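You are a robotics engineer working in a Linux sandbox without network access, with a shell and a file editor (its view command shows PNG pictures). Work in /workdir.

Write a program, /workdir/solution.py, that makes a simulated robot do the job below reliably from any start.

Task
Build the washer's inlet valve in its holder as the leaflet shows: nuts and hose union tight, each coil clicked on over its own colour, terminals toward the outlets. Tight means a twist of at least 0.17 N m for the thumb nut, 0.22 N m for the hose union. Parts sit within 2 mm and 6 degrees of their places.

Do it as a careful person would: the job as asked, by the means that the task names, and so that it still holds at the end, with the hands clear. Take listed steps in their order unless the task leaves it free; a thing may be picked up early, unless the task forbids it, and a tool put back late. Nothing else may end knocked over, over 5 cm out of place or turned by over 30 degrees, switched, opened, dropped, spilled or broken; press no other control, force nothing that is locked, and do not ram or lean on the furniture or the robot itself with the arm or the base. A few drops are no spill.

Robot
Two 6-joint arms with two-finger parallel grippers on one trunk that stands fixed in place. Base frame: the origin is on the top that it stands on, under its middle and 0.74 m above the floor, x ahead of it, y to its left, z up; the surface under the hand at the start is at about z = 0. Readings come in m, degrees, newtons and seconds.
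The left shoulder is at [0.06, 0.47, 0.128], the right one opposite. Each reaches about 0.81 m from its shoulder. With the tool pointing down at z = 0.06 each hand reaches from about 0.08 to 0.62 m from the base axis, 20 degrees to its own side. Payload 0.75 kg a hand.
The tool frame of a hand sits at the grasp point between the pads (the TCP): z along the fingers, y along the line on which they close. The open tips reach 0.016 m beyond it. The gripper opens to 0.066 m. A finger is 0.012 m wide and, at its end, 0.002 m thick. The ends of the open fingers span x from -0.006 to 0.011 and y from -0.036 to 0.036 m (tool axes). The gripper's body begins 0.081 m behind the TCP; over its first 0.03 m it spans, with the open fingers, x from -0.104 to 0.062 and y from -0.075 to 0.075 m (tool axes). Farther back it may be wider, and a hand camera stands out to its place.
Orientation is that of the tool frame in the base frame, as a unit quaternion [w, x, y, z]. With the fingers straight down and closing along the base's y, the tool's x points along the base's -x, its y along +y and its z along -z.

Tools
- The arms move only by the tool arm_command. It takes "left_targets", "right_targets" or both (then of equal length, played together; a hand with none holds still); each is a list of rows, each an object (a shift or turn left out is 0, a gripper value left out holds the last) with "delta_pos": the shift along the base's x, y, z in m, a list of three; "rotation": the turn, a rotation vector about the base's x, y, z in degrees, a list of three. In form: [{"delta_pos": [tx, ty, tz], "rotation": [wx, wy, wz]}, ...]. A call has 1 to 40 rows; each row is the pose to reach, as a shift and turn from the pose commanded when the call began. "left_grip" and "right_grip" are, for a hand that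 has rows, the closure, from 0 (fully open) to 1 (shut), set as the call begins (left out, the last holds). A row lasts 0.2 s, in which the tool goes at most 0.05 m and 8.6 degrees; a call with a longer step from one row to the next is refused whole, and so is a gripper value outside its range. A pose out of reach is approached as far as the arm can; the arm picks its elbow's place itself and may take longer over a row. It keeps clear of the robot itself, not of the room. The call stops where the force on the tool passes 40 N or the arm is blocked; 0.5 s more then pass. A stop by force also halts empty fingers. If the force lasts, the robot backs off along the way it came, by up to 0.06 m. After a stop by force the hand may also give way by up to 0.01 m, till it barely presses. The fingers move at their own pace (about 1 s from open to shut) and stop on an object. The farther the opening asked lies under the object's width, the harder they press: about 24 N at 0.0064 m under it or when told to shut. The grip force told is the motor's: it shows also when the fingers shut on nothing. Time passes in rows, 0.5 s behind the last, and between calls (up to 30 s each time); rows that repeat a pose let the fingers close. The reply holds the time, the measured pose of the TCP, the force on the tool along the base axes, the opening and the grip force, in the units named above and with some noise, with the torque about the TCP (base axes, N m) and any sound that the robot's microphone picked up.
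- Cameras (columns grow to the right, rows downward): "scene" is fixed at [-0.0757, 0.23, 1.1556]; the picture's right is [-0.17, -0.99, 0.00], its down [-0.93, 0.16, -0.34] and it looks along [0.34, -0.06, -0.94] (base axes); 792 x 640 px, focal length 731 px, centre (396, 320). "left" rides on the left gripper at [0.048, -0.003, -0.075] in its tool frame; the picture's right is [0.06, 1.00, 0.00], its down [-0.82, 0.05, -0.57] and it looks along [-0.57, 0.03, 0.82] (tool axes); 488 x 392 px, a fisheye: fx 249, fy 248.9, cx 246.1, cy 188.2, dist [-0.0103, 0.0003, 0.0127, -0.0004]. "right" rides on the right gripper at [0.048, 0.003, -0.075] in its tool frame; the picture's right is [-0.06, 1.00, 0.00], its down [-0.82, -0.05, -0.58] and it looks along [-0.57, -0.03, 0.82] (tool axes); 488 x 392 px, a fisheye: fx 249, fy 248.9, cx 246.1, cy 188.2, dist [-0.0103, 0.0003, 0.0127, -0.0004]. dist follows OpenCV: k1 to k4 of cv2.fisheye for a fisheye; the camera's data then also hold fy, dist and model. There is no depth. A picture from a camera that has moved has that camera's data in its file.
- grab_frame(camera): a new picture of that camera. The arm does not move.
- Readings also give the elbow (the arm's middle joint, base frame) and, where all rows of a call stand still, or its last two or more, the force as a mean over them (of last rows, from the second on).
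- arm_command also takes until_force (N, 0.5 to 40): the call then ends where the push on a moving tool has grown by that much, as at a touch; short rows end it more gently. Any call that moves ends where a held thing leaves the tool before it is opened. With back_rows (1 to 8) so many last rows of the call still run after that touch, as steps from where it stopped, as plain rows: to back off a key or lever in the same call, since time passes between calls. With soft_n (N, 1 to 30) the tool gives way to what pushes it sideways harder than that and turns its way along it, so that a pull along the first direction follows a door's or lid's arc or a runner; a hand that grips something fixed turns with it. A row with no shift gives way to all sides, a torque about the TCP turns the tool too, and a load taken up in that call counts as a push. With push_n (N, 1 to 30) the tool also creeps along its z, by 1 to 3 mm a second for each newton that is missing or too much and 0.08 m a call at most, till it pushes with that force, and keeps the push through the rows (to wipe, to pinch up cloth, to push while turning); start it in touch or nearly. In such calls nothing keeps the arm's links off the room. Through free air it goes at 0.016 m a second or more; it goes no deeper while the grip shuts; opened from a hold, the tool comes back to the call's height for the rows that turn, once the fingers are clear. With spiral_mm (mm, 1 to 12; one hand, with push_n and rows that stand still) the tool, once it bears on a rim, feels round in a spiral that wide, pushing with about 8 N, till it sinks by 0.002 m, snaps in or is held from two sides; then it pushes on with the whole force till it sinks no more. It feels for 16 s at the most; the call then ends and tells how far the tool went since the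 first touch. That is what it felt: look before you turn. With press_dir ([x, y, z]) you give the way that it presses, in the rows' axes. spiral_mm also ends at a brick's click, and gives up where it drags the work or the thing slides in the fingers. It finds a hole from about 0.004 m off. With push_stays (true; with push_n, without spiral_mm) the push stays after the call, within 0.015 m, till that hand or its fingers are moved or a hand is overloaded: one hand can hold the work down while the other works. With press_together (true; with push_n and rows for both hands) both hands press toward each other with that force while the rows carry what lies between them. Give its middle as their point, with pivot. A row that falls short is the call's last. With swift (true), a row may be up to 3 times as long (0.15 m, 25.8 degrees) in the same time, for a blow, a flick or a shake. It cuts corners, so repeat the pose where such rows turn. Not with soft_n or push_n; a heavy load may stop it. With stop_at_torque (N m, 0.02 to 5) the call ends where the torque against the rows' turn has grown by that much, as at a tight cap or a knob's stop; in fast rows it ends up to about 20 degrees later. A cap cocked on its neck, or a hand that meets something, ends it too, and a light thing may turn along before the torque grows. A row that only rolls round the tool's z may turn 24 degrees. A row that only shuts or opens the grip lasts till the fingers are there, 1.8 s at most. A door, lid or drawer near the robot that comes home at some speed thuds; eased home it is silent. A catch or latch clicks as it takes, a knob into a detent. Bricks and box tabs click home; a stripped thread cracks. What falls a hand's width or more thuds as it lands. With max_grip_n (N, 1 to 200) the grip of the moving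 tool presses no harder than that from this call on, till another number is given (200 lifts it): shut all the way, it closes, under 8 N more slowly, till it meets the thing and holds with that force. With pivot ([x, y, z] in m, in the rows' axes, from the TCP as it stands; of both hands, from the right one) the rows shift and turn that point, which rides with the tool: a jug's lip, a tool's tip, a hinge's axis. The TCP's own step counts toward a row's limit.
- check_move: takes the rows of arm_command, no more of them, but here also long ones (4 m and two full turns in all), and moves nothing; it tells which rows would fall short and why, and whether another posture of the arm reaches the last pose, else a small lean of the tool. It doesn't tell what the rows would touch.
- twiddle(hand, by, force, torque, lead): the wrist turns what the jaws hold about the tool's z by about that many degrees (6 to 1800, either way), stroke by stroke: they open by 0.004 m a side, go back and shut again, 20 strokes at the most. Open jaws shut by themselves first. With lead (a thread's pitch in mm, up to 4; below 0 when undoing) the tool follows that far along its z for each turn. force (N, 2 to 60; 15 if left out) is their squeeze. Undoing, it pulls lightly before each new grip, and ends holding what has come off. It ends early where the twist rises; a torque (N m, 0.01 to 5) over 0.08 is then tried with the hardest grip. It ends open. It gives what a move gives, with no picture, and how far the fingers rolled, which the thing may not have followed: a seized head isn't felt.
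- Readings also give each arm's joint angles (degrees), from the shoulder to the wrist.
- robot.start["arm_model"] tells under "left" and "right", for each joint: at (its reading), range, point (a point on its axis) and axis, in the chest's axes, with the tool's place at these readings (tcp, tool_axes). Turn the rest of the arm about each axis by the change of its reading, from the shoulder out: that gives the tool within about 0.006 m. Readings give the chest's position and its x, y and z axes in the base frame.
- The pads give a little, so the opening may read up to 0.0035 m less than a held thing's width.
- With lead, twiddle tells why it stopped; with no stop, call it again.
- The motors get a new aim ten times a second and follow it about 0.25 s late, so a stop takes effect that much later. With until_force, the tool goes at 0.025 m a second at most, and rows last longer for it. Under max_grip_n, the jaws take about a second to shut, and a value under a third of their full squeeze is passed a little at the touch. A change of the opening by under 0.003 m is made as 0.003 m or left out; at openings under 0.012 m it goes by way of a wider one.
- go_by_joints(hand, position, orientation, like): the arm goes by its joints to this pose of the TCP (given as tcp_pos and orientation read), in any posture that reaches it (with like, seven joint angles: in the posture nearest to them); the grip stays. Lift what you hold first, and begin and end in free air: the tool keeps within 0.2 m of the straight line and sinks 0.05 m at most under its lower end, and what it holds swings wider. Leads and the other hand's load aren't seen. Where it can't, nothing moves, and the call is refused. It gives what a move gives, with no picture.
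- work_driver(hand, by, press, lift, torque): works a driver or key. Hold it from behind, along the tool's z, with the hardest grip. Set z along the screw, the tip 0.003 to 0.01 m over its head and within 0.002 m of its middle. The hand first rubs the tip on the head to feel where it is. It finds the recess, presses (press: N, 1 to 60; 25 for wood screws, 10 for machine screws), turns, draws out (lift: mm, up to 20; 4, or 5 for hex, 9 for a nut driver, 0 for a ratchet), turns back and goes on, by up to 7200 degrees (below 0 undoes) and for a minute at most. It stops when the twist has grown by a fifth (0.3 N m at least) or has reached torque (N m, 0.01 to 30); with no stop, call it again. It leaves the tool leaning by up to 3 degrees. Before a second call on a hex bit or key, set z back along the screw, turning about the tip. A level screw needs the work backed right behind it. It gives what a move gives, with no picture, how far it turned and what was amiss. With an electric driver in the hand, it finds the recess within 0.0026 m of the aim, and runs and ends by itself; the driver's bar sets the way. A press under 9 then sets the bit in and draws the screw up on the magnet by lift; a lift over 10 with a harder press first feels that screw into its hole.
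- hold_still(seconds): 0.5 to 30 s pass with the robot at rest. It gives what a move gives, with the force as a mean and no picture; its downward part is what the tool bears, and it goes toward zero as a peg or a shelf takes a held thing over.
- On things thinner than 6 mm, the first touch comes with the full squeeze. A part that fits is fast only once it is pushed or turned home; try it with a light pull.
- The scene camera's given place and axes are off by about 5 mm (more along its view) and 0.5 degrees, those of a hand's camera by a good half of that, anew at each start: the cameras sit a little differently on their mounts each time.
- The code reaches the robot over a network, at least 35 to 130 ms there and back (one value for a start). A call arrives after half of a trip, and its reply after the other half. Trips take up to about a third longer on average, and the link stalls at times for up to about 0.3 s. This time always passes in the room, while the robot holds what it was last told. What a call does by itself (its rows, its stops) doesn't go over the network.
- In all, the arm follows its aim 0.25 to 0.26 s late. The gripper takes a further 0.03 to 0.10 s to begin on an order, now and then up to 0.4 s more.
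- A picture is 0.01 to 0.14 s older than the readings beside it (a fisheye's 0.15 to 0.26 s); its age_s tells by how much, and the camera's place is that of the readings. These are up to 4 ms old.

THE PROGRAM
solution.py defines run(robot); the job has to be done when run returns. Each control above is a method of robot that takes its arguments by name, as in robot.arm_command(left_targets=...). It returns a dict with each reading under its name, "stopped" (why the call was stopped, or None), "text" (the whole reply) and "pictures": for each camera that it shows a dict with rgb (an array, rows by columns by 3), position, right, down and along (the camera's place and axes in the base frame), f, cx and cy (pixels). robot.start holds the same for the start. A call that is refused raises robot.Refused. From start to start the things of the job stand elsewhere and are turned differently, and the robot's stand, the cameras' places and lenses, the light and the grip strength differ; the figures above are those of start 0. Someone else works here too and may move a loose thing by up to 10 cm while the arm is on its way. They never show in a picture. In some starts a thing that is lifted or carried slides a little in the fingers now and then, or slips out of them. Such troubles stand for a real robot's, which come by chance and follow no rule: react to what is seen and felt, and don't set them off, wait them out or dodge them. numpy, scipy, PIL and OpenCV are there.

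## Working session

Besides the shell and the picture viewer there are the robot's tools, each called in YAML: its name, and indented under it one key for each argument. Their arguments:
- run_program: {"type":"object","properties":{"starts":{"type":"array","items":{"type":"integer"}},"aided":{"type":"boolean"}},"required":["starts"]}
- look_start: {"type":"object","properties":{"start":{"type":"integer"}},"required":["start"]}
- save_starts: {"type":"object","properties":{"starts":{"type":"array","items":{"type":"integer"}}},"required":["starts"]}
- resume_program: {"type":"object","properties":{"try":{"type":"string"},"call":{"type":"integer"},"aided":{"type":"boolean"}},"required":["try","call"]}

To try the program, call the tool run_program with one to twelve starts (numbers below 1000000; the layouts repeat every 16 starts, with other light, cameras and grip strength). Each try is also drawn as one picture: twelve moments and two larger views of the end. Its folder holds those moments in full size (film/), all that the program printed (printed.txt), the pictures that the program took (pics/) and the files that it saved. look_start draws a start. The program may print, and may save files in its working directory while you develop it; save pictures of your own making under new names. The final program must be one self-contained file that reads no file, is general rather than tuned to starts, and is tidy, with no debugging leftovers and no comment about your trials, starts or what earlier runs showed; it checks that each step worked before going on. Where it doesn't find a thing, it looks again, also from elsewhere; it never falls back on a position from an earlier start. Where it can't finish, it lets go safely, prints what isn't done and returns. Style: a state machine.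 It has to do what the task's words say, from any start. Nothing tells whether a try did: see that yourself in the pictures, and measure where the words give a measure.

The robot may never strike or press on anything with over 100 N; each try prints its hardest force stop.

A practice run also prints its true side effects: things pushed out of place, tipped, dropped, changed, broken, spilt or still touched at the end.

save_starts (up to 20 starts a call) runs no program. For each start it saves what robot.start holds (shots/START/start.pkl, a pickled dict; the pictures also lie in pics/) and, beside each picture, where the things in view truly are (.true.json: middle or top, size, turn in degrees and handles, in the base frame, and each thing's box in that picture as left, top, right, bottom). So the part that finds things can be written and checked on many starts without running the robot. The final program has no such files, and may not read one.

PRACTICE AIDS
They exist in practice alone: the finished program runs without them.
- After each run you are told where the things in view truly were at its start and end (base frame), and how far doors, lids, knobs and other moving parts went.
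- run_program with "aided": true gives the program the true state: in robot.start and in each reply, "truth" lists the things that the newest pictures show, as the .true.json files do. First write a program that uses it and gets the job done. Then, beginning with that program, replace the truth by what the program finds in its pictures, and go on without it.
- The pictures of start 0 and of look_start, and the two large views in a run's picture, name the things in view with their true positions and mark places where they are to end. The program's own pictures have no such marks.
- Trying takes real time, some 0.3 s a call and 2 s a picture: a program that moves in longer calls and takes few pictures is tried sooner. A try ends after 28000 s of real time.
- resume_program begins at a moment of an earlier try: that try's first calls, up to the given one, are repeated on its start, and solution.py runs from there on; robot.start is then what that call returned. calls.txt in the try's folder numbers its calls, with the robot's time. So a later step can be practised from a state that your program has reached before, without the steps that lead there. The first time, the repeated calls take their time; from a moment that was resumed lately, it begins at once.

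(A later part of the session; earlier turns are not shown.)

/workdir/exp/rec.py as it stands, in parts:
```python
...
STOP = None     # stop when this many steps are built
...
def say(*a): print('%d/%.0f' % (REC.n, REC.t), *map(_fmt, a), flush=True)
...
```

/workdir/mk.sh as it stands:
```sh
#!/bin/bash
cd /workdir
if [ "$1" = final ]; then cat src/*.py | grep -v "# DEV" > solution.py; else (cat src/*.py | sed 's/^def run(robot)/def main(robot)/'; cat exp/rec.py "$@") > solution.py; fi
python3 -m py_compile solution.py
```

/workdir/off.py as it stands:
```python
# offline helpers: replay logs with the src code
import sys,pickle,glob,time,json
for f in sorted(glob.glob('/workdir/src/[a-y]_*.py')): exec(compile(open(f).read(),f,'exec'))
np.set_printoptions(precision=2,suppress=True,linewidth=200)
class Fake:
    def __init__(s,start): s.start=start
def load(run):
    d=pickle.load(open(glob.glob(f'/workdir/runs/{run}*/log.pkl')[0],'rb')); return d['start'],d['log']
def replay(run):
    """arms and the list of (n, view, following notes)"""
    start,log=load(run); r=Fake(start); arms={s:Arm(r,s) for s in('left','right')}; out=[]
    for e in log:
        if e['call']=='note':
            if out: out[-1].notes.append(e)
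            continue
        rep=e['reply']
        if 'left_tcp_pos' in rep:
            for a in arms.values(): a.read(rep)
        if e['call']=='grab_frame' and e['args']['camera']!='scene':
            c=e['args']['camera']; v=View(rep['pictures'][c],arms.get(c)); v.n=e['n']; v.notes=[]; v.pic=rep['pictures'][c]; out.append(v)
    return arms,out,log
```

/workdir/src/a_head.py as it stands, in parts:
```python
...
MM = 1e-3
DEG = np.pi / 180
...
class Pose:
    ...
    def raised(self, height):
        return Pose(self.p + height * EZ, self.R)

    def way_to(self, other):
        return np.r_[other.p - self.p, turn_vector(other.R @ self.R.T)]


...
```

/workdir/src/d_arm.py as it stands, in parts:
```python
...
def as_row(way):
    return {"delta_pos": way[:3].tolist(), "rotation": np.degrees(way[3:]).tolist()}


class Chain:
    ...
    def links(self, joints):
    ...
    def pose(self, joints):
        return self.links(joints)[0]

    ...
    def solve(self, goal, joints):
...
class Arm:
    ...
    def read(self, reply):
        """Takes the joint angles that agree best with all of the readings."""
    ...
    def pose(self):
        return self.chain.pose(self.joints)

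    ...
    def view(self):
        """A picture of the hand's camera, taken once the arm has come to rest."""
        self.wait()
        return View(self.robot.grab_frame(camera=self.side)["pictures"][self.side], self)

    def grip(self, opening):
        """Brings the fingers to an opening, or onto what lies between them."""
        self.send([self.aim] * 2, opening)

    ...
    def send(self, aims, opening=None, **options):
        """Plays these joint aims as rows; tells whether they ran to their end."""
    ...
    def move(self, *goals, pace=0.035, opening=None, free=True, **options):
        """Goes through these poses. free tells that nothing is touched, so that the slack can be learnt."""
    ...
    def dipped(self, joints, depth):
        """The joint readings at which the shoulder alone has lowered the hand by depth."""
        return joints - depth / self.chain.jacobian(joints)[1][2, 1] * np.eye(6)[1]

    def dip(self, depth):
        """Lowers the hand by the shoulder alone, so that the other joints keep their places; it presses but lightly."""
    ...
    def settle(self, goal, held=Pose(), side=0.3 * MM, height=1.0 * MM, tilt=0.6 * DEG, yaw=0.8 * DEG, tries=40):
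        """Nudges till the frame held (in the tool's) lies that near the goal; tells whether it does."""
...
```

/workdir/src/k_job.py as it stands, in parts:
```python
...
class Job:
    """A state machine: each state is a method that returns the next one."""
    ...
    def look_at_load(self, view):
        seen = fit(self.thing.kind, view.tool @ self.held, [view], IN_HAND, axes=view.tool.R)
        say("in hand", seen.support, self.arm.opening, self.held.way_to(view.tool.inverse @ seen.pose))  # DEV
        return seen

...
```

```bash
cd /workdir && cat src/h_room.py src/j_find.py ck.py show.py; cat runs/016_start17/printed.txt | cut -c1-900; ls runs/016_start17
```

```text
# ---------------------------------------------------------------- room for the hand

def hand_points(opening):
    """Points all over the gripper, in the tool's frame."""
    points = []
    for back in (0, 2, 4, 7, 10, 14, 19, 25, 32, 40, 50, 62, 78):
        xs = np.linspace(-0.6 - 0.36 * back, 30 if back > 55 else 7.9 + 0.18 * back, 3 + back // 10)
        ys = opening / 2 / MM + np.linspace(0, min(2 + 0.5 * back, 32), 2 + back // 12)
        points += [(x, side * y, 16.5 - back) for x in xs for y in ys for side in (-1, 1)]
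    points += [(x, y, z) for x in np.linspace(-104, 62, 10) for y in np.linspace(-75, 75, 9) for z in (-81, -111)]
    points += [(x, y, -66) for x in (35, 50, 65) for y in (-18, 0, 18)]
    return np.array(points) * MM


class Room:
    """The things that were found, and where the table is bare besides."""

    CELL = 4 * MM
    LOW, HIGH = np.array([-0.15, -0.65]), np.array([0.85, 0.75])
    LEAN = 0.3          # whatever else stands on the table (the leaflet) is taken to lean back by this much

    def __init__(self):
        self.things = []
        self.grid = np.stack(np.meshgrid(*map(np.arange, self.LOW, self.HIGH, [self.CELL] * 2), [0], indexing="ij"), -1)[:, :, 0]
        self.free = np.zeros(self.grid.shape[:2], np.float32)

    def map_table(self, views):
        bare, seen = np.zeros((2,) + self.free.shape)
        for view in views:
            pixels = view.pixels(self.grid)
            weight = sample(view.clear, pixels) * (((self.grid - view.pose.p) ** 2).sum(2) < 0.4 ** 2)
            bare, seen = bare + weight * sample(table_mask(view), pixels), seen + weight
        known = cv2.morphologyEx((bare > 0.3 * seen + 0.1).astype(np.uint8), cv2.MORPH_OPEN, np.ones((5, 5)))
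        for thing in self.things:
            near = thing.distance(self.grid.reshape(-1, 3) + thing.pose.p[2] * EZ) < 16 * MM
            known |= near.reshape(known.shape)
        known = cv2.morphologyEx(known, cv2.MORPH_CLOSE, np.ones((5, 5)))
        self.free = self.CELL * (cv2.distanceTransform(known, cv2.DIST_L2, 5) - cv2.distanceTransform(1 - known, cv2.DIST_L2, 5))

    def from_unknown(self, points):
        cells = (points[None, :, 1::-1] - self.LOW[::-1]) / self.CELL
        return sample(self.free, cells)[0] + self.LEAN * points[:, 2]

    def from_things(self, points, but=()):
        distance = np.full(len(points), 0.1)
        for thing in self.things:
            near = np.linalg.norm(points - thing.pose.p, axis=1) < thing.kind.radius + thing.kind.height + 0.04
            if thing not in but and near.any():
                distance[near] = np.minimum(distance[near], thing.distance(points[near]))
        return distance

    def of_kind(self, kind):
        return [thing for thing in self.things if thing.kind is kind]


class Grip:
    """How a kind of thing is taken: between which heights and across what width (mm), and in which ways."""

    def __init__(self, span, width, pitches=(0,), yaws=(0,), spots=((0, 0),), rolls=(0,), squeeze=66, turns=False):
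        self.span, self.width, self.turns = np.array(span) * MM, width * MM, turns
        self.shut = max(width - squeeze, 0) * MM
        self.ways = [(abs(pitch) / 25 + (abs(roll) / 8) ** 2 + np.hypot(*np.subtract(spot, spots[0])) / 15,
                      self.tool_pose(np.array(spot) * MM, yaw * DEG, pitch * DEG, roll * DEG))
                     for pitch in pitches for yaw in yaws for spot in spots for roll in rolls]

    def tool_pose(self, spot, yaw, pitch, roll):
        """The tool's pose in the thing's frame."""
        axes = hand_axes(yaw, pitch) @ turn(roll * EX)
        middle = self.span.mean()
        depth = (middle - self.span[0] - 4.2 * MM * abs(np.sin(pitch)) - self.width / 2 * abs(np.sin(roll))) / np.cos(pitch)
        across = 0 if self.turns else 3.7 * MM - 0.09 * depth       # what is to be turned is held on the wrist's axis
        return Pose(np.r_[spot, middle] - axes @ (across, 0, 16.5 * MM - depth), axes)


PICK_GAP, PLACE_GAP = 5 * MM, 2.5 * MM      # between a finger and the thing, on the way down and up


def stance_cost(arm, room, tool, opening, but):
    """How awkward it is for the hand to stand there and rise from there; infinite where it cannot."""
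    points = tool(hand_points(opening))
    clearance = min(room.from_things(points + rise * EZ, but).min() for rise in (0, 12 * MM, 24 * MM))
    joints = arm.posture(tool) if clearance > 0.7 * MM else None
    if joints is None or arm.posture(tool.raised(0.04)) is None:
        return np.inf
    elbow, wrist = np.degrees(joints[[2, 5]])
    return (4 * np.exp(-clearance / (3 * MM)) + max(0.01 - room.from_unknown(points).min(), 0) / 0.01
            + (max(55 - elbow, 0, elbow - 140) / 15) ** 2 + (wrist / 150) ** 4)


class Route:
    """A way for one arm to bring a thing from where it is to a goal."""

    def __init__(self, cost, arm, hold, start, goal, relay=False):
        self.cost, self.arm, self.hold, self.start, self.goal, self.relay = cost, arm, hold, start, goal, relay


def routes(arm, room, thing, goal, grip, start=None):
    """The arm's ways of doing that, best first."""
    found, start = [], start or thing.pose
    if max(arm.radius(start.p), arm.radius(goal.p)) < 0.72:
        for cost, hold in sorted(grip.ways, key=lambda way: way[0]):
            if any(route.cost < cost + 0.6 for route in found):
                break
            ends = [sorted(((stance_cost(arm, room, pose @ hold, grip.width + 2 * gap, [thing]), k, pose)
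                            for k, pose in enumerate(thing.kind.alike(end))), key=lambda entry: entry[:2])[:3]
                    for end, gap in ((start, PICK_GAP), (goal, PLACE_GAP))]
            found += [Route(cost + a + b, arm, hold, first, last) for a, _, first in ends[0] for b, _, last in ends[1]]
    return sorted((route for route in found if route.cost < np.inf), key=lambda route: route.cost)


def relays(giver, taker, room, thing, goal, grip):
    """The giver's ways of setting a thing down on the table where the taker can fetch it to the goal, best first."""
    spots = room.grid[::3, ::3].reshape(-1, 3)
    space = np.minimum(room.from_unknown(spots), room.from_things(spots + 5 * MM * EZ, [thing])) - thing.kind.radius
    reach = np.max([np.linalg.norm(spots[:, :2] - arm.shoulder[:2], axis=1) for arm in (giver, taker)], 0)
    merit = np.minimum(space, 0.045) - reach + np.minimum(np.linalg.norm(spots, axis=1), 0.17) - (space < 0.015)
    found = []
    for _ in range(4):
        spot = upright(*spots[merit.argmax(), :2], 0, goal.yaw)
        merit[np.linalg.norm(spots - spot.p, axis=1) < 0.04] = -np.inf
        first = routes(giver, room, thing, spot, grip)
        second = first and routes(taker, room, thing, goal, grip, spot)
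        found += [Route(route.cost + second[0].cost, giver, route.hold, route.start, route.goal, True)
                  for route in first if second]
        if any(route.cost < 3 for route in found):
            break
    return sorted(found, key=lambda route: route.cost)


# ---------------------------------------------------------------- telling the things apart

def coil_colour(colour):
    red, green = np.log(colour[:2] / colour[2])
    return "green" if green > red + 0.03 else "red" if green < 0.45 * red else "yellow"


def coloured_like(kind, colour):
    """Whether a colour, in shares of the table's, is one that this kind of thing can have."""
    red, green = np.log(colour[:2] / colour[2])
    grey = 0.1 < red < 0.75 and abs(green - 0.4 * red) < 0.15
    return {DIAPHRAGM: colour.max() < 0.45, STRAINER: red < -0.1 and colour[2] > 0.5,
            TUBE: grey and colour[0] > 1.2, UNION: grey and 0.6 < colour[0] < 1.9, PLATE: grey,
            NUT: red > 0.75 and green > 0.5 * red, SEAL: red > 0.8 and green < 0.65 * red,
            COIL: max(red, green) > 0.25}.get(kind, True)


def find(kind, maps, count, z=0.0, taken=(), least=0.42):
    """Up to so many things of a kind in the maps' views, the surest first, apart from those taken."""
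    found = []
    for score, pose in maps.candidates(kind, z, count + (2 if kind.period else 8)):
        views = best_views(kind, pose, maps.views)
        thing = fit(kind, pose, views)
        thing.colour = colour_of(thing, views)
        if thing.support > least and coloured_like(kind, thing.colour):
            found.append((score + thing.support, thing))
    kept = []
    for _, thing in sorted(found, key=lambda entry: -entry[0]):
        middle = thing.pose((0, 0, kind.height / 2))[None]
        if all(other.distance(middle)[0] > 3 * MM for other in [*taken, *kept]):
            kept.append(thing)
    return kept[:count]
# load a checkpoint offline: from ck import *; job,name=ck('014_start17',152)
from off import *
exec(open('/workdir/exp/rec.py').read())
from PIL import Image,ImageDraw
class _R: start=None; Refused=Exception
REC=Rec(_R())
def ck(folder,n=None):
    if n is None: n=max(int(f.split('/ck')[1].split('_')[0]) for f in glob.glob(f'/workdir/runs/{folder}*/ck*.pkl'))
    return restore(folder,n)
def run_views(folder,job):
    start,log=load(folder); A={a.side:a for a in job.arms}; V={}
    for e in log:
        if e['call']=='note': continue
        rep=e['reply']
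        if 'left_tcp_pos' in rep:
            for a in A.values(): a.read(rep)
        if e['call']=='grab_frame' and e['args']['camera']!='scene':
            c=e['args']['camera']; V[e['n']]=View(rep['pictures'][c],A[c])
    return V
def over(view,things,size=None,scale=3,centre=None):
    im=Image.fromarray(view.rgb).resize((view.rgb.shape[1]*scale,view.rgb.shape[0]*scale),Image.BICUBIC); d=ImageDraw.Draw(im); U=[]
    for t in things:
        P=t.pose(t.kind.edges(t.pose.inverse(view.pose.p))[0]); px,ok=in_sight(view,P,[o for o in things if o is not t]); U.append((px+.5)*scale-.5)
        for u,v in U[-1][ok]: d.rectangle([u-.5,v-.5,u+.5,v+.5],fill=(255,0,255))
    if size:
        c=(U[0].min(0)+U[0].max(0))/2; im=im.crop((int(c[0]-size/2),int(c[1]-size/2),int(c[0]-size/2)+size,int(c[1]-size/2)+size))
    return im
def sheet(ims,cols,out='/workdir/v/m.png'):
    w=max(i.width for i in ims);h=max(i.height for i in ims); W=Image.new('RGB',(w*cols,h*((len(ims)+cols-1)//cols)))
    for k,i in enumerate(ims): W.paste(i,((k%cols)*w,(k//cols)*h))
    W.save(out)
def fitdim(make,prm,groups,step=1.5,reaches=(3,2,1.5,1.5,1.5),free=(0,1,5)):
    """groups: [(pose,views,blockers)], poses free in given dofs"""
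    names=list(prm); prm=dict(prm); poses=[g[0] for g in groups]; N=len(names)+6*len(groups)
    for reach in reaches:
        H=np.diag(np.r_[[1/2**2]*len(names),np.tile([1e3 if j in free else 1e13 for j in range(6)],len(groups))]); g=np.zeros(N)
        for gi,(_,views,bl) in enumerate(groups):
            P=poses[gi]
            for v in views:
                eye=P.inverse(v.pose.p); sh=make(**prm); pts,ways=joined(p.edges(eye,step*MM) for p in sh); ok=~hidden(sh,eye,pts)
                px,s=in_sight(v,P(pts),bl); ok&=s
                if ok.sum()<6: continue
                al=v.pixels(P(pts+1e-5*ways))-px; nr=unit(al[:,::-1]*(1,-1)+1e-15); off,sure=nearest_edges(v,px[ok],nr[ok],reach)
                J=np.zeros((ok.sum(),N)); f=lambda q:((v.pixels(q)-px)*nr).sum(1)[ok]
                for j,k in enumerate(names):
                    q=joined(p.edges(eye,step*MM) for p in make(**{**prm,k:prm[k]+1e-3}))[0]
                    if len(q)==len(pts): J[:,j]=f(P(q))/1e-3
                for j in range(6):
                    e=np.eye(6)[j]*1e-6; J[:,len(names)+6*gi+j]=f(P.moved(e[:3],e[3:])(pts))/1e-6
                w=sure/(1+(off/(.3*reach+.2))**2)**2; H+=J.T@(J*w[:,None]); g+=J.T@(w*off)
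        x=np.linalg.solve(H,g)
        for j,k in enumerate(names): prm[k]+=x[j]
        poses=[p.moved(y[:3],y[3:]) for p,y in zip(poses,x[len(names):].reshape(-1,6))]
    print({k:round(float(v),2) for k,v in prm.items()},[p.p*1000 for p in poses]); return prm,poses
# show.py run n1 n2 ... : pictures taken at (or just before) these call numbers
import sys,glob,pickle
from PIL import Image,ImageDraw
import numpy as np
d=pickle.load(open(glob.glob(f'/workdir/runs/{sys.argv[1]}*/log.pkl')[0],'rb'))
P=[(e['n'],list(e['reply']['pictures'].values())[0]['rgb']) for e in d['log'] if e['call']=='grab_frame']
args=sys.argv[2:]; crop=None
if args[0]=='c': crop=(144,40,344,240); args=args[1:]
if args[0]=='C': crop=(94,20,394,320); args=args[1:]
ns=[]
for a in args:
    if '-' in a: lo,hi=map(int,a.split('-')); ns+=[n for n,_ in P if lo<=n<=hi]
    else: ns.append(int(a))
ims=[]
for n in ns:
    k,rgb=[p for p in P if p[0]<=n][-1]; im=Image.fromarray(rgb)
    if crop: im=im.crop(crop).resize((390,390),Image.BICUBIC)
    ImageDraw.Draw(im).text((3,3),str(k),fill='yellow'); ims.append(im)
cols=min(len(ims),5 if crop else 4); w=max(i.width for i in ims);h=max(i.height for i in ims); W=Image.new('RGB',(w*cols,h*((len(ims)+cols-1)//cols)))
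for k,i in enumerate(ims): W.paste(i,((k%cols)*w,(k//cols)*h))
W.save('/workdir/v/m.png')
605/0 == left thumb nut right 0.64 relay [ 0.19 -0.    0.  ] 89.98 [ 0. -0.  0.]
608/939 look thumb nut [366.1 -92.7   0. ] y30.0 s0.73 off [0.2 -0.1 -0.0 | 0.0 -0.0 0.0]
613/946 settled 4 [0.5 -0.4 -0.4 | -0.2 -0.0 -0.4]
616/948 gripped 0.0207 24.00 thumb nut [366.7 -92.8  -0. ] y30.0 s0.72 held-nominal [-0.2 0.3 -0.4 | -0.2 -0.0 -0.3]
619/951 in hand 0.76 0.0207 [-0.6 -0.0 0.7 | -0.0 -0.9 -0.0]
622/957 in hand 0.76 0.0207 [-0.5 -0.0 0.5 | 0.0 -0.8 0.0]
623/959 down 0.007 [-0.6 -0.3 4.6 | -0.1 0.5 -0.0] [-1.1, -3.2, -0.9]
624/961 down 0.007 [-0.1 1.0 -0.1 | 0.3 0.3 0.0] [1.5, 6.6, 3.0]
625/963 down 0.007 [-0.1 1.0 -0.2 | 0.5 0.3 -0.1] [-1.3, -1.9, 1.2]
630/969 relayed [-0.5 0.9 -0.0 | 0.0 -0.0 0.0]
630/969 == left thumb nut left 0.64  [0.3  0.16 0.04] -45.02 [ 0. -0.  0.]
634/981 look thumb nut [186.2  -2.1  -0.1] y-75.0 s0.76 off [0.8 -0.9 -0.0 | -0.0 -0.0 -0.0]
643/993 settled 8 [0.1 -0.0 0.3 | -0.0 -0.3 -0.2]
646/995 gripped 0.0208 24.00 thumb nut [186.8  -2.3  -0.1] y-75.0 s0.77 held-nominal [-0.2 0.3 0.4 | 0.3 0.1 -0.2]
649/998 in hand 0.78 0.0208 [-0.3 0.0 0.4 | 0.0 -0.4 0.0]
652/1003 in hand 0.65 0.0208 [-0.2 0.1 0.5 | 0.0 -0.2 -0.0]
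652/1003 body 0.63 [-0.3 0.3 -0.0 | -0.0 0.0 0.1]
658/1011 hover 5 [0.3 -0.7 17.7 | -0.3 -0.2 -0.2]
661/1016 dip [0.2 -0.2 11.7 | 0.3 0.2 -0.1] [-0.2, 0.3, 1.3]
662/1018 down 0.007 [0.9 -0.4 5.7 | 0.1 -0.1 -0.1] [-0.1, 0.3, 5.0]
663/1020 down 0.007 [1.6 -1.0 4.1 | -0.3 -0.4 0.1] [-4.6, 5.6, 9.6]
664/1022 down 0.007 [2.0 -1.4 3.1 | -0.6 -0.6 -0.1] [-1.6, 1.5, 11.6]
665/1024 down 0.01 [2.5 -2.1 0.2 | -0.9 -0.7 0.1] [-2.0, 3.4, 10.2]
666/1026 down 0.01 [2.5 -2.2 -0.3 | -0.9 -0.7 -0.1] [-2.7, 2.0, 10.8]
668/1083 twiddle [-0.0 -3.0 21.9 | 0.7 -1.5 -94.0] ['time_s: 1083.0', 'stopped: the force on the tool changed by as much as was asked; the commanded pose is now the measured one', 'fingers rolled: 161.0', 'strokes: 3']
670/1084 in hand 0.11 0.066 [-0.3 0.0 -0.3 | 0.0 -0.0 -0.0]
676/1092 placed thumb nut [300.1 160.3  46.1] y-44.9 s0.43 [-0.6 -0.2 1.9 | -0.4 -0.1 -0.0]
676/1092 == right thumb nut right 0.64  [0.3  0.   0.04] 60.11 [ 0. -0.  0.]
680/1105 look thumb nut [ 374.  -159.5    0. ] y75.0 s0.69 off [0.2 0.3 -0.0 | 0.0 -0.0 -0.0]
687/1114 settled 6 [0.3 -0.0 0.3 | 0.0 -0.0 0.4]
690/1116 gripped 0.0211 24.50 thumb nut [ 374.1 -159.3   -0. ] y75.0 s0.72 held-nominal [0.1 0.2 0.4 | -0.1 0.1 0.5]
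693/1120 in hand 0.77 0.0211 [-0.7 -0.0 1.0 | -0.0 -0.9 -0.0]
696/1124 in hand 0.67 0.0211 [-0.5 -0.0 0.8 | -0.0 -0.6 -0.0]
696/1124 body 0.46 [0.5 -0.1 -0.0 | 0.0 0.0 -0.1]
710/1142 hover 13 [0.1 0.5 18.0 | 0.2 -0.1 0.2]
711/1143 dip [-0.5 -0.6 11.4 | -0.4 0.2 0.3] [0.8, 2.6, -0.5]
712/1145 down 0.007 [-0.2 0.3 6.0 | 0.1 -0.0 -0.1] [-0.1, -0.6, 2.2]
713/1147 down 0.007 [0.3 1.0 5.8 | 0.7 -0.3 -0.0] [-1.1, -0.9, 6.1]
714/1149 down 0.01 [0.5 1.5 6.1 | 0.8 -0.4 -0.0] [0.7, 0.2, 12.8]
715/1151 down 0.013 [0.9 2.2 4.2 | 1.2 -0.6 -0.1] [-3.9, -8.9, 6.5]
716/1153 down 0.013 [1.2 2.3 2.9 | 1.2 -0.7 0.1] [1.9, 1.4, 9.8]
718/1215 twiddle [0.5 -1.7 7.2 | 0.9 -0.6 1.2] ['time_s: 1214.7', 'fingers rolled: 303.0', 'strokes: 7']
719/1289 twiddle [-2.1 -0.1 -2.9 | 1.3 0.8 2.3] ['time_s: 1288.8', 'fingers rolled: 234.0', 'strokes: 3']
720/1337 twiddle [-0.8 -1.6 -0.5 | 1.1 0.8 1.9] ['time_s: 1337.2', 'fingers rolled: 140.0', 'strokes: 5', 'stopped: the arm has no room for the strokes']
722/1338 in hand 0.48 0.0209 [-0.3 0.0 -1.8 | 0.0 -0.4 0.0]
728/1346 placed thumb nut [301.4   0.2  43.7] y60.0 s0.19 [0.0 -0.2 -0.4 | -0.1 -0.2 0.0]
calls.txt
ck605_choose.pkl
ck617_carry.pkl
ck620_set_down.pkl
ck630_choose.pkl
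ck647_carry.pkl
ck652_put_in.pkl
ck666_screw.pkl
ck668_let_go.pkl
ck676_choose.pkl
ck691_carry.pkl
ck696_put_in.pkl
ck716_screw.pkl
ck720_let_go.pkl
ck728_choose.pkl
film
film.png
log.pkl
pics
printed.txt
solution.py
view676_140527860596816.pkl
view728_140527860596960.pkl
```

```bash
cd /workdir && python3 show.py 016_start17 C 652 670 676 696 722 728 && python3 - <<'E'
import pickle
d=pickle.load(open('/workdir/runs/016_start17/log.pkl','rb'))
for e in d['log']:
    if e['call']=='twiddle':
        print(e['n'],e['args']); print(e['reply']['text']); print({k:v for k,v in e['reply'].items() if k not in('text','pictures') and not k.startswith(('left_','right_','chest'))})
E
cat runs/016_start17/calls.txt | sed -n '660,672p;714,722p' | cut -c1-200
```

```text
668 {'hand': 'left', 'by': 1440, 'torque': 0.25, 'lead': 1.0}
time_s: 1083.0
left_tcp_pos: [0.2931, 0.1655, 0.0887]
left_orientation: [-0.008, 0.998, -0.064, -0.001]
left_wrist_force: [-1.0, 2.0, 0.3]
left_torque: [-0.26, -0.19, 0.01]
left_opening: 0.066
left_grasp_force: 0.2
left_joint angles: [52.9, 10.4, 0.0, 104.0, -0.6, 66.3, -134.2]
left_elbow: [0.128, 0.38, 0.4119]
right_tcp_pos: [0.2732, -0.3907, 0.2077]
right_orientation: [-0.022, -0.152, 0.988, 0.014]
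right_wrist_force: [-0.5, 0.3, -0.4]
right_torque: [0.01, 0.02, -0.05]
right_opening: 0.0267
right_grasp_force: 0.1
right_joint angles: [18.6, -23.4, 0.0, 117.2, 2.0, 88.4, 1.0]
right_elbow: [-0.0011, -0.4911, 0.427]
chest position: [0.0002, -0.0001, 0.128]
chest axes: [[1.0, 0.0, 0.0], [0.0, 1.0, 0.0], [0.0, 0.0, 1.0]]
stopped: the force on the tool changed by as much as was asked; the commanded pose is now the measured one
fingers rolled: 161.0
strokes: 3
{'stopped': 'the force on the tool changed by as much as was asked; the commanded pose is now the measured one', 'time_s': 1083.0, 'fingers rolled': 161.0, 'strokes': 3}
718 {'hand': 'right', 'by': 1440, 'torque': 0.25, 'lead': 1.0}
time_s: 1214.7
left_tcp_pos: [0.2505, 0.3383, 0.2039]
left_orientation: [-0.005, 0.324, 0.946, 0.01]
left_wrist_force: [0.1, -0.1, -0.5]
left_mean force: [-0.11, 0.04, 0.13]
left_torque: [0.04, -0.02, -0.01]
left_opening: 0.0501
left_grasp_force: 0.0
left_joint angles: [35.5, -23.3, 0.0, 117.8, -1.0, 86.5, -2.3]
left_elbow: [0.0079, 0.507, 0.4271]
right_tcp_pos: [0.2959, -0.015, 0.0737]
right_orientation: [-0.006, 0.711, 0.702, -0.027]
right_wrist_force: [0.3, 0.5, -0.6]
right_mean force: [0.22, 0.3, 0.8]
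right_torque: [-0.11, 0.07, 0.05]
right_opening: 0.0532
right_grasp_force: 0.0
right_joint angles: [62.0, 37.0, 0.0, 64.4, 1.7, 81.4, 152.3]
right_elbow: [0.1669, -0.2692, 0.3321]
chest position: [0.0002, -0.0001, 0.128]
chest axes: [[1.0, 0.0, 0.0], [0.0, 1.0, 0.0], [0.0, 0.0, 1.0]]
fingers rolled: 303.0
strokes: 7
{'stopped': None, 'time_s': 1214.7, 'fingers rolled': 303.0, 'strokes': 7}
719 {'hand': 'right', 'by': 1440, 'torque': 0.25, 'lead': 1.0}
time_s: 1288.8
left_tcp_pos: [0.2505, 0.3383, 0.2039]
left_orientation: [-0.005, 0.324, 0.946, 0.01]
left_wrist_force: [-0.7, 1.0, -0.7]
left_mean force: [-0.05, 0.15, -0.05]
left_torque: [-0.01, 0.01, 0.02]
left_opening: 0.0501
left_grasp_force: 0.0
left_joint angles: [35.5, -23.3, 0.0, 117.8, -1.0, 86.5, -2.3]
left_elbow: [0.0079, 0.507, 0.4271]
right_tcp_pos: [0.2938, -0.0135, 0.0638]
right_orientation: [-0.018, 0.704, 0.709, -0.033]
right_wrist_force: [2.8, 5.2, -0.2]
right_mean force: [3.2, 5.58, 1.1]
right_torque: [-0.12, 0.1, 0.02]
right_opening: 0.066
right_grasp_force: 0.1
right_joint angles: [61.7, 37.7, 0.0, 65.0, 3.1, 80.3, 150.6]
right_elbow: [0.1691, -0.267, 0.3291]
chest position: [0.0002, -0.0001, 0.128]
chest axes: [[1.0, 0.0, 0.0], [0.0, 1.0, 0.0], [0.0, 0.0, 1.0]]
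fingers rolled: 234.0
strokes: 3
{'stopped': None, 'time_s': 1288.8, 'fingers rolled': 234.0, 'strokes': 3}
720 {'hand': 'right', 'by': 1440, 'torque': 0.25, 'lead': 1.0}
time_s: 1337.2
left_tcp_pos: [0.2505, 0.3383, 0.2039]
left_orientation: [-0.005, 0.324, 0.946, 0.01]
left_wrist_force: [-0.5, 0.3, -1.1]
left_torque: [0.03, -0.01, -0.02]
left_opening: 0.0501
left_grasp_force: 0.1
left_joint angles: [35.5, -23.3, 0.0, 117.8, -1.0, 86.5, -2.3]
left_elbow: [0.0079, 0.507, 0.4271]
right_tcp_pos: [0.295, -0.0149, 0.0662]
right_orientation: [-0.017, 0.706, 0.707, -0.034]
right_wrist_force: [-0.3, 1.2, 1.1]
right_torque: [-0.09, -0.1, 0.05]
right_opening: 0.0212
right_grasp_force: 12.8
right_joint angles: [61.5, 37.6, 0.0, 64.7, 3.0, 80.9, 150.8]
right_elbow: [0.1701, -0.268, 0.3289]
chest position: [0.0002, -0.0001, 0.128]
chest axes: [[1.0, 0.0, 0.0], [0.0, 1.0, 0.0], [0.0, 0.0, 1.0]]
fingers rolled: 140.0
strokes: 5
stopped: the arm has no room for the strokes
{'stopped': 'the arm has no room for the strokes', 'time_s': 1337.2, 'fingers rolled': 140.0, 'strokes': 5}
660 1014.6 s arm_command
661 1016.2 s arm_command
662 1018.0 s arm_command
663 1019.8 s arm_command
664 1021.6 s arm_command
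665 1023.6 s arm_command
666 1025.5 s arm_command
667 1027.1 s arm_command
668 1083.0 s twiddle
669 1084.1 s hold_still
670 1084.2 s grab_frame
671 1085.8 s arm_command
672 1087.2 s arm_command
714 1149.0 s arm_command
715 1151.2 s arm_command
716 1153.4 s arm_command
717 1155.0 s arm_command
718 1214.7 s twiddle
719 1288.8 s twiddle
720 1337.2 s twiddle
721 1338.3 s hold_still
722 1338.4 s grab_frame
```

View /workdir/v/m.png

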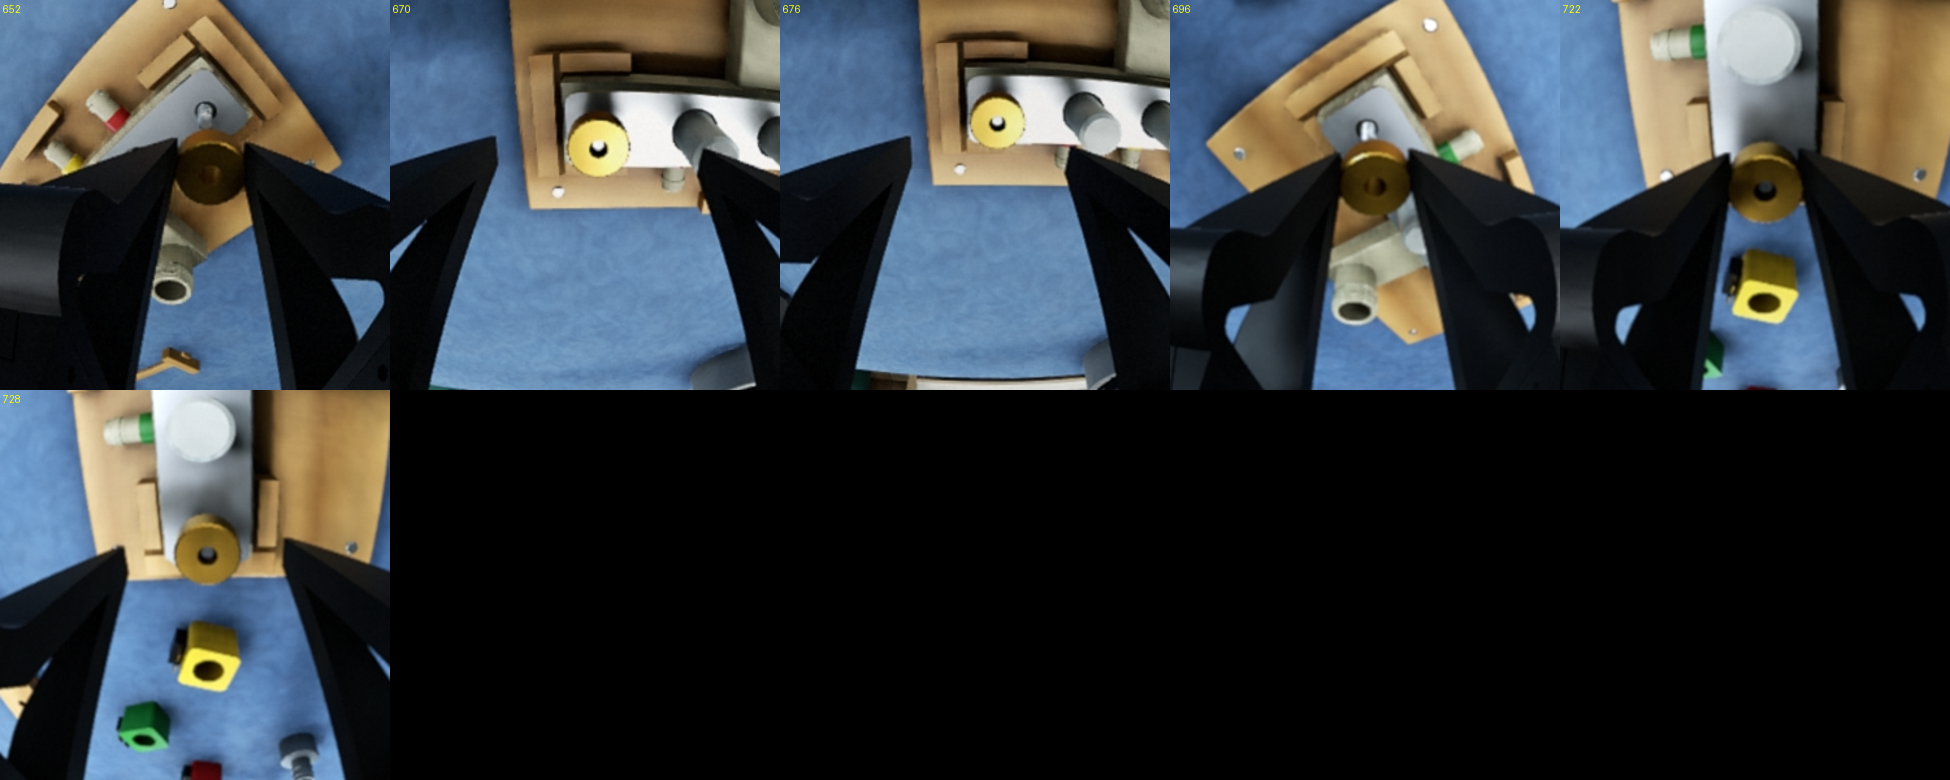

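```bash
cd /workdir
cat > exp/x.py <<'E'
RESUME=('016_start17',652); STOP=12
def extra(arm): return [line for line in arm.reply["text"].split("\n") if not line.startswith(("left_", "right_", "chest", "time"))]
def roll(arm, angle, step=20*DEG, **options):
    axis = arm.told.pose(arm.aim).R[:, 2]
    n = int(abs(angle) / step) + 1
    rows = [as_row(np.r_[0, 0, 0, axis * angle * k / n]) for k in range(1, n + 1)]
    arm.read(arm.robot.arm_command(**{arm.side + "_targets": rows}, **options))
    sign = np.sign(arm.told.links(arm.aim)[2][5] @ axis)
    arm.aim = arm.aim + sign * angle * np.eye(6)[5]
    if arm.reply["stopped"]: arm.aim = arm.joints.copy()
def put_in(self):
    arm, step = self.arm, self.step
    seat = self.seat() @ self.turned
    inside = arm.chain.solve(seat.raised(step.entry - 1 * MM) @ self.held.inverse, arm.joints)
    hover = arm.chain.pose(arm.dipped(inside, -3 * MM)) @ self.held
    arm.move(hover @ self.held.inverse, pace=0.005)
    arm.settle(hover, self.held, side=0.35 * MM, yaw=(0.3 if step.kind.period else 3) * DEG)
    say("hover", arm.tries, seat.way_to(arm.pose @ self.held), np.degrees(arm.joints), arm.told.links(arm.aim)[2][5])
    arm.dip((arm.pose @ self.held).p[2] - seat.p[2] - step.entry + 4 * MM)
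    arm.move(seat.raised(3*MM) @ self.held.inverse, pace=0.004, free=False)
    def st(tag):
        say(tag, np.round(((arm.pose @ self.held).p - seat.p)*1000,1), 'j6 %.1f lag %.2f' % (arm.joints[5]/DEG, (arm.aim-arm.joints)[5]/DEG), arm.reply[arm.side + "_wrist_force"], arm.reply[arm.side + "_torque"], arm.opening, extra(arm))
    st('down')
    sign = np.sign(arm.told.links(arm.aim)[2][5] @ arm.pose.R[:, 2])
    roll(arm, (-150*DEG - sign*arm.joints[5])); st('back')
    self.look_at_load(arm.view())
    for stroke in range(8):
        for k in range(5):
            roll(arm, 60*DEG, stop_at_torque=0.3); st('turn')
            if arm.reply['stopped']: break
        stopped = arm.reply['stopped']
        self.look_at_load(arm.view())
        arm.send([arm.joints + arm.slack]*2)
        arm.grip(26*MM); st('open')
        if stopped: break
        roll(arm, (-150*DEG - sign*arm.joints[5])); st('back')
        arm.grip(0); st('shut')
    return self.let_go
Job.put_in = put_in
E
./mk.sh exp/x.py
```

```text
(no output)
```

resume_program:
  try: "016_start17"
  call: 652

```text
start 17: the program ran to its end; ended at 1095 s after 70 calls; force stops 0; side effects: none; picture: runs/017_start17/film.png
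truly, at the start (base frame, m): valve body middle [0.459, 0.303, 0.024], turned -87.0 degrees; diaphragm middle [0.278, 0.252, 0.008], turned -128.0 degrees; plunger middle [0.124, -0.069, 0.02], turned -84.0 degrees; guide tube middle [0.363, 0.253, 0.021], turned -96.0 degrees; diaphragm middle [0.207, 0.215, 0.008], turned -105.0 degrees; plunger middle [0.128, -0.109, 0.02], turned -84.0 degrees; guide tube middle [0.352, 0.307, 0.021], turned -86.0 degrees; diaphragm middle [0.146, 0.367, 0.008], turned -70.0 degrees; plunger middle [0.133, -0.148, 0.02], turned -84.0 degrees; guide tube middle [0.338, 0.386, 0.021], turned -91.0 degrees; clamp plate middle [0.491, -0.103, 0.016], turned -88.0 degrees; inlet strainer middle [0.215, 0.439, 0.014], turned -122.0 degrees; seal ring middle [0.138, -0.195, 0.025], turned -84.0 degrees; red coil middle [0.277, -0.262, 0.013], turned -107.0 degrees; yellow coil middle [0.284, -0.09, 0.013], turned -109.0 degrees; green coil middle [0.233, -0.17, 0.013], turned -69.0 degrees
truly, at the end (base frame, m): valve body middle [0.308, 0.081, 0.036], turned -90.0 degrees; guide tube middle [0.289, 0.12, 0.052], turned -66.0 degrees; guide tube middle [0.289, 0.081, 0.052], turned -87.0 degrees; guide tube middle [0.289, 0.04, 0.052], turned -102.0 degrees; clamp plate middle [0.29, 0.081, 0.042], turned -90.0 degrees; inlet strainer middle [0.215, 0.439, 0.014], turned -122.0 degrees; seal ring middle [0.138, -0.195, 0.025], turned -84.0 degrees; red coil middle [0.277, -0.262, 0.013], turned -107.0 degrees; yellow coil middle [0.284, -0.09, 0.013], turned -109.0 degrees; green coil middle [0.233, -0.17, 0.013], turned -69.0 degrees; thumb nut middle [0.29, 0.161, 0.055], turned -14.0 degrees; thumb nut middle [0.362, -0.161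, 0.008], turned -74.0 degrees; hose union middle [0.369, -0.221, 0.021], turned -126.0 degrees; plate rest middle [0.488, -0.103, 0.007], turned -88.0 degrees; plunger block middle [0.131, -0.133, 0.013], turned -84.0 degrees; leaflet middle [0.644, 0.444, 0.133], turned -90.0 degrees
0.0205 [0.7 -0.0 0.2 | -0.0 -1.1 -0.0]
696/1062 open [-3.   2.   8.3] j6 -149.1 lag 0.16 [-2.9, 3.8, -1.6] [-0.19, -0.07, 0.04] 0.0256 ["left joints allow a turn about the tool's z of: [20.0, -320.0]"]
697/1066 back [-3.8  2.3  8.8] j6 149.7 lag 0.45 [-1.8, 2.4, -1.3] [-0.1, -0.17, -0.05] 0.0256 ["left joints allow a turn about the tool's z of: [320.0, -20.0]"]
698/1067 shut [-2.3  3.3  8.7] j6 150.0 lag 0.15 [-0.4, 2.2, 0.7] [-0.06, 0.05, -0.01] 0.0205 ["left joints allow a turn about the tool's z of: [320.0, -20.0]"]
699/1068 turn [0.3 2.5 8.6] j6 91.2 lag -1.02 [1.0, -1.3, -0.6] [0.02, -0.03, 0.05] 0.0205 ["left joints allow a turn about the tool's z of: [260.0, -80.0]"]
700/1070 turn [0.6 1.1 8.4] j6 30.7 lag -0.53 [3.1, -4.1, -0.1] [0.11, -0.09, 0.04] 0.0205 ["left joints allow a turn about the tool's z of: [200.0, -140.0]"]
701/1071 turn [-0.6 -0.5  8.3] j6 -29.1 lag -0.75 [2.3, -3.2, -0.1] [-0.13, -0.26, 0.01] 0.0205 ["left joints allow a turn about the tool's z of: [140.0, -200.0]"]
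702/1073 turn [-1.4 -0.4  8. ] j6 -89.9 lag 0.04 [0.6, -0.5, -0.7] [-0.3, -0.33, -0.02] 0.0205 ["left joints allow a turn about the tool's z of: [80.0, -260.0]"]
703/1074 turn [-2.6  1.4  8.4] j6 -149.6 lag -0.25 [-1.9, 1.8, 0.0] [-0.19, -0.2, 0.0] 0.0205 ["left joints allow a turn about the tool's z of: [20.0, -320.0]"]
705/1075 in hand 0.11 0.0205 [-0.1 0.0 -0.6 | 0.0 -0.1 -0.0]
707/1078 open [-4.   2.7  9.3] j6 -149.3 lag -0.05 [-2.5, 3.2, -0.3] [-0.13, -0.03, 0.03] 0.0255 ["left joints allow a turn about the tool's z of: [20.0, -320.0]"]
708/1081 back [-3.1  3.  10.6] j6 149.4 lag 0.52 [-2.1, 3.3, -0.5] [-0.09, -0.1, -0.03] 0.0255 ["left joints allow a turn about the tool's z of: [320.0, -20.0]"]
709/1082 shut [-1.7  3.8 10.7] j6 150.1 lag -0.15 [0.8, 0.5, 1.5] [0.11, 0.13, 0.02] 0.0203 ["left joints allow a turn about the tool's z of: [320.0, -20.0]"]
710/1083 turn [-1.4  1.9 12. ] j6 113.4 lag 0.00 [-0.2, 0.5, 1.1] [0.04, 0.02, -0.04] 0 ["left joints allow a turn about the tool's z of: [280.0, -60.0]", 'stopped in row 3 (left hand): the held thing left the tool; the commanded pose is now the measured one']
712/1084 in hand 0.26 0 [-0.2 -0.0 -0.0 | -0.0 0.1 0.0]
714/1087 open [-0.2  1.5 13. ] j6 113.7 lag 0.16 [-2.6, 3.9, -1.5] [-0.08, 0.0, 0.02] 0.026 ["left joints allow a turn about the tool's z of: [290.0, -60.0]"]
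716/1088 in hand 0.18 0.026 [-0.4 0.1 -0.5 | 0.0 -0.4 0.0]
722/1095 placed thumb nut [300.2 160.   46.5] y-44.9 s0.21 [-0.5 -0.5 2.4 | 0.0 -0.1 0.0]
```

```bash
cd /workdir && cut -c1-150 runs/017_start17/printed.txt | sed 's/\["left joints.*//' ; python3 show.py 017_start17 c 650-730
```

```text
658/1011 hover 5 [0.3 -0.4 18.0 | -0.2 -0.3 -0.0] [52645.3 11029.1 103932.3 | -28.3 3827.6 257.7] [-0.   -0.02  1.  ]
662/1018 down [-0.2  0.2  5.5] j6 4.4 lag 0.56 [-0.9, 0.7, 4.9] [0.15, 0.01, 0.0] 0.0208 
663/1020 back [-1.5  1.1  5.5] j6 149.8 lag 0.74 [-0.6, 2.4, 0.4] [0.03, 0.02, -0.23] 0.0211 
665/1021 in hand 0.67 0.0211 [0.6 0.0 0.0 | -0.0 1.8 -0.0]
666/1023 turn [0.8 0.6 5. ] j6 91.9 lag -1.35 [0.8, -1.3, 5.0] [0.07, 0.11, 0.08] 0.0211 
667/1024 turn [ 1.3 -0.3  4.7] j6 31.0 lag -0.43 [2.9, -3.9, 1.6] [0.13, -0.03, 0.01] 0.0211 
668/1026 turn [-0.5 -0.3  4.7] j6 -30.0 lag 0.56 [-2.2, 3.0, 0.2] [-0.02, -0.29, -0.03] 0.0211 
669/1027 turn [-1.5 -0.2  4.9] j6 -89.7 lag 0.25 [-2.7, 4.3, -1.4] [-0.28, -0.32, -0.01] 0.0211 
670/1028 turn [-1.7  0.9  4.8] j6 -148.8 lag -0.66 [-3.6, 4.6, -1.8] [-0.41, -0.06, 0.07] 0.0211 
672/1030 in hand 0.58 0.0211 [0.3 0.1 0.6 | 0.0 2.0 -0.0]
674/1032 open [-2.2  1.2  6.8] j6 -148.3 lag -0.07 [-1.7, 3.1, -0.3] [-0.2, -0.02, 0.04] 0.026 
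675/1036 back [-2.4  2.6  4. ] j6 150.2 lag -0.26 [-0.3, 0.3, -1.1] [-0.05, -0.08, 0.02] 0.026 
676/1037 shut [-1.8  2.8  4.2] j6 150.6 lag -0.66 [-0.4, 2.5, 0.1] [-0.23, -0.11, -0.01] 0.0209 
677/1038 turn [0.4 2.4 3.9] j6 91.0 lag -1.07 [3.6, -3.8, 1.2] [0.11, -0.09, 0.0] 0.0209 
678/1040 turn [0.9 0.8 3.9] j6 30.6 lag -0.68 [4.0, -5.5, -0.7] [0.15, -0.01, -0.01] 0.0211 
679/1041 turn [-0.3 -0.5  4. ] j6 -30.1 lag 0.03 [1.3, -1.8, 0.4] [-0.23, -0.25, -0.02] 0.0208 
680/1042 turn [-1.7 -0.3  5.2] j6 -89.9 lag -0.16 [-2.3, 1.1, 0.0] [-0.25, -0.29, 0.03] 0.0207 
681/1044 turn [-2.   0.6  6. ] j6 -149.5 lag -0.56 [-3.1, 3.7, -3.4] [-0.25, -0.16, 0.02] 0.0205 
683/1045 in hand 0.52 0.0205 [0.3 0.1 0.8 | 0.0 2.1 -0.0]
685/1047 open [-1.8  1.   7.8] j6 -149.1 lag 0.15 [-1.2, 1.7, -0.5] [-0.18, -0.08, 0.02] 0.0257 
686/1051 back [-2.7  2.2  6.4] j6 150.2 lag -0.04 [-2.0, 3.5, -0.5] [-0.07, -0.11, 0.01] 0.0257 
687/1052 shut [-1.7  2.4  6.9] j6 150.5 lag -0.34 [-1.7, 2.0, 0.2] [-0.08, 0.06, -0.02] 0.0205 
688/1053 turn [0.3 1.4 6.7] j6 91.3 lag -1.15 [3.1, -3.0, 0.6] [0.04, -0.05, 0.01] 0.0205 
689/1055 turn [0.7 0.2 6.2] j6 30.6 lag -0.45 [2.1, -2.9, 0.0] [0.12, -0.06, -0.02] 0.0205 
690/1056 turn [-0.6 -0.6  6.4] j6 -29.8 lag -0.05 [3.6, -4.1, 0.6] [0.11, -0.19, -0.04] 0.0205 
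691/1058 turn [-2.  -0.2  6.6] j6 -89.7 lag -0.17 [-1.6, 2.0, 0.4] [-0.4, -0.21, 0.05] 0.0205 
692/1059 turn [-2.4  1.2  7.1] j6 -149.5 lag -0.37 [-3.4, 4.5, -0.2] [-0.21, -0.2, -0.04] 0.0205 
694/1060 in hand 0.31 0.0205 [0.7 -0.0 0.2 | -0.0 -1.1 -0.0]
696/1062 open [-3.   2.   8.3] j6 -149.1 lag 0.16 [-2.9, 3.8, -1.6] [-0.19, -0.07, 0.04] 0.0256 
697/1066 back [-3.8  2.3  8.8] j6 149.7 lag 0.45 [-1.8, 2.4, -1.3] [-0.1, -0.17, -0.05] 0.0256 
698/1067 shut [-2.3  3.3  8.7] j6 150.0 lag 0.15 [-0.4, 2.2, 0.7] [-0.06, 0.05, -0.01] 0.0205 
699/1068 turn [0.3 2.5 8.6] j6 91.2 lag -1.02 [1.0, -1.3, -0.6] [0.02, -0.03, 0.05] 0.0205 
700/1070 turn [0.6 1.1 8.4] j6 30.7 lag -0.53 [3.1, -4.1, -0.1] [0.11, -0.09, 0.04] 0.0205 
701/1071 turn [-0.6 -0.5  8.3] j6 -29.1 lag -0.75 [2.3, -3.2, -0.1] [-0.13, -0.26, 0.01] 0.0205 
702/1073 turn [-1.4 -0.4  8. ] j6 -89.9 lag 0.04 [0.6, -0.5, -0.7] [-0.3, -0.33, -0.02] 0.0205 
703/1074 turn [-2.6  1.4  8.4] j6 -149.6 lag -0.25 [-1.9, 1.8, 0.0] [-0.19, -0.2, 0.0] 0.0205 
705/1075 in hand 0.11 0.0205 [-0.1 0.0 -0.6 | 0.0 -0.1 -0.0]
707/1078 open [-4.   2.7  9.3] j6 -149.3 lag -0.05 [-2.5, 3.2, -0.3] [-0.13, -0.03, 0.03] 0.0255 
708/1081 back [-3.1  3.  10.6] j6 149.4 lag 0.52 [-2.1, 3.3, -0.5] [-0.09, -0.1, -0.03] 0.0255 
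709/1082 shut [-1.7  3.8 10.7] j6 150.1 lag -0.15 [0.8, 0.5, 1.5] [0.11, 0.13, 0.02] 0.0203 
710/1083 turn [-1.4  1.9 12. ] j6 113.4 lag 0.00 [-0.2, 0.5, 1.1] [0.04, 0.02, -0.04] 0 
712/1084 in hand 0.26 0 [-0.2 -0.0 -0.0 | -0.0 0.1 0.0]
714/1087 open [-0.2  1.5 13. ] j6 113.7 lag 0.16 [-2.6, 3.9, -1.5] [-0.08, 0.0, 0.02] 0.026 
716/1088 in hand 0.18 0.026 [-0.4 0.1 -0.5 | 0.0 -0.4 0.0]
722/1095 placed thumb nut [300.2 160.   46.5] y-44.9 s0.21 [-0.5 -0.5 2.4 | 0.0 -0.1 0.0]
```

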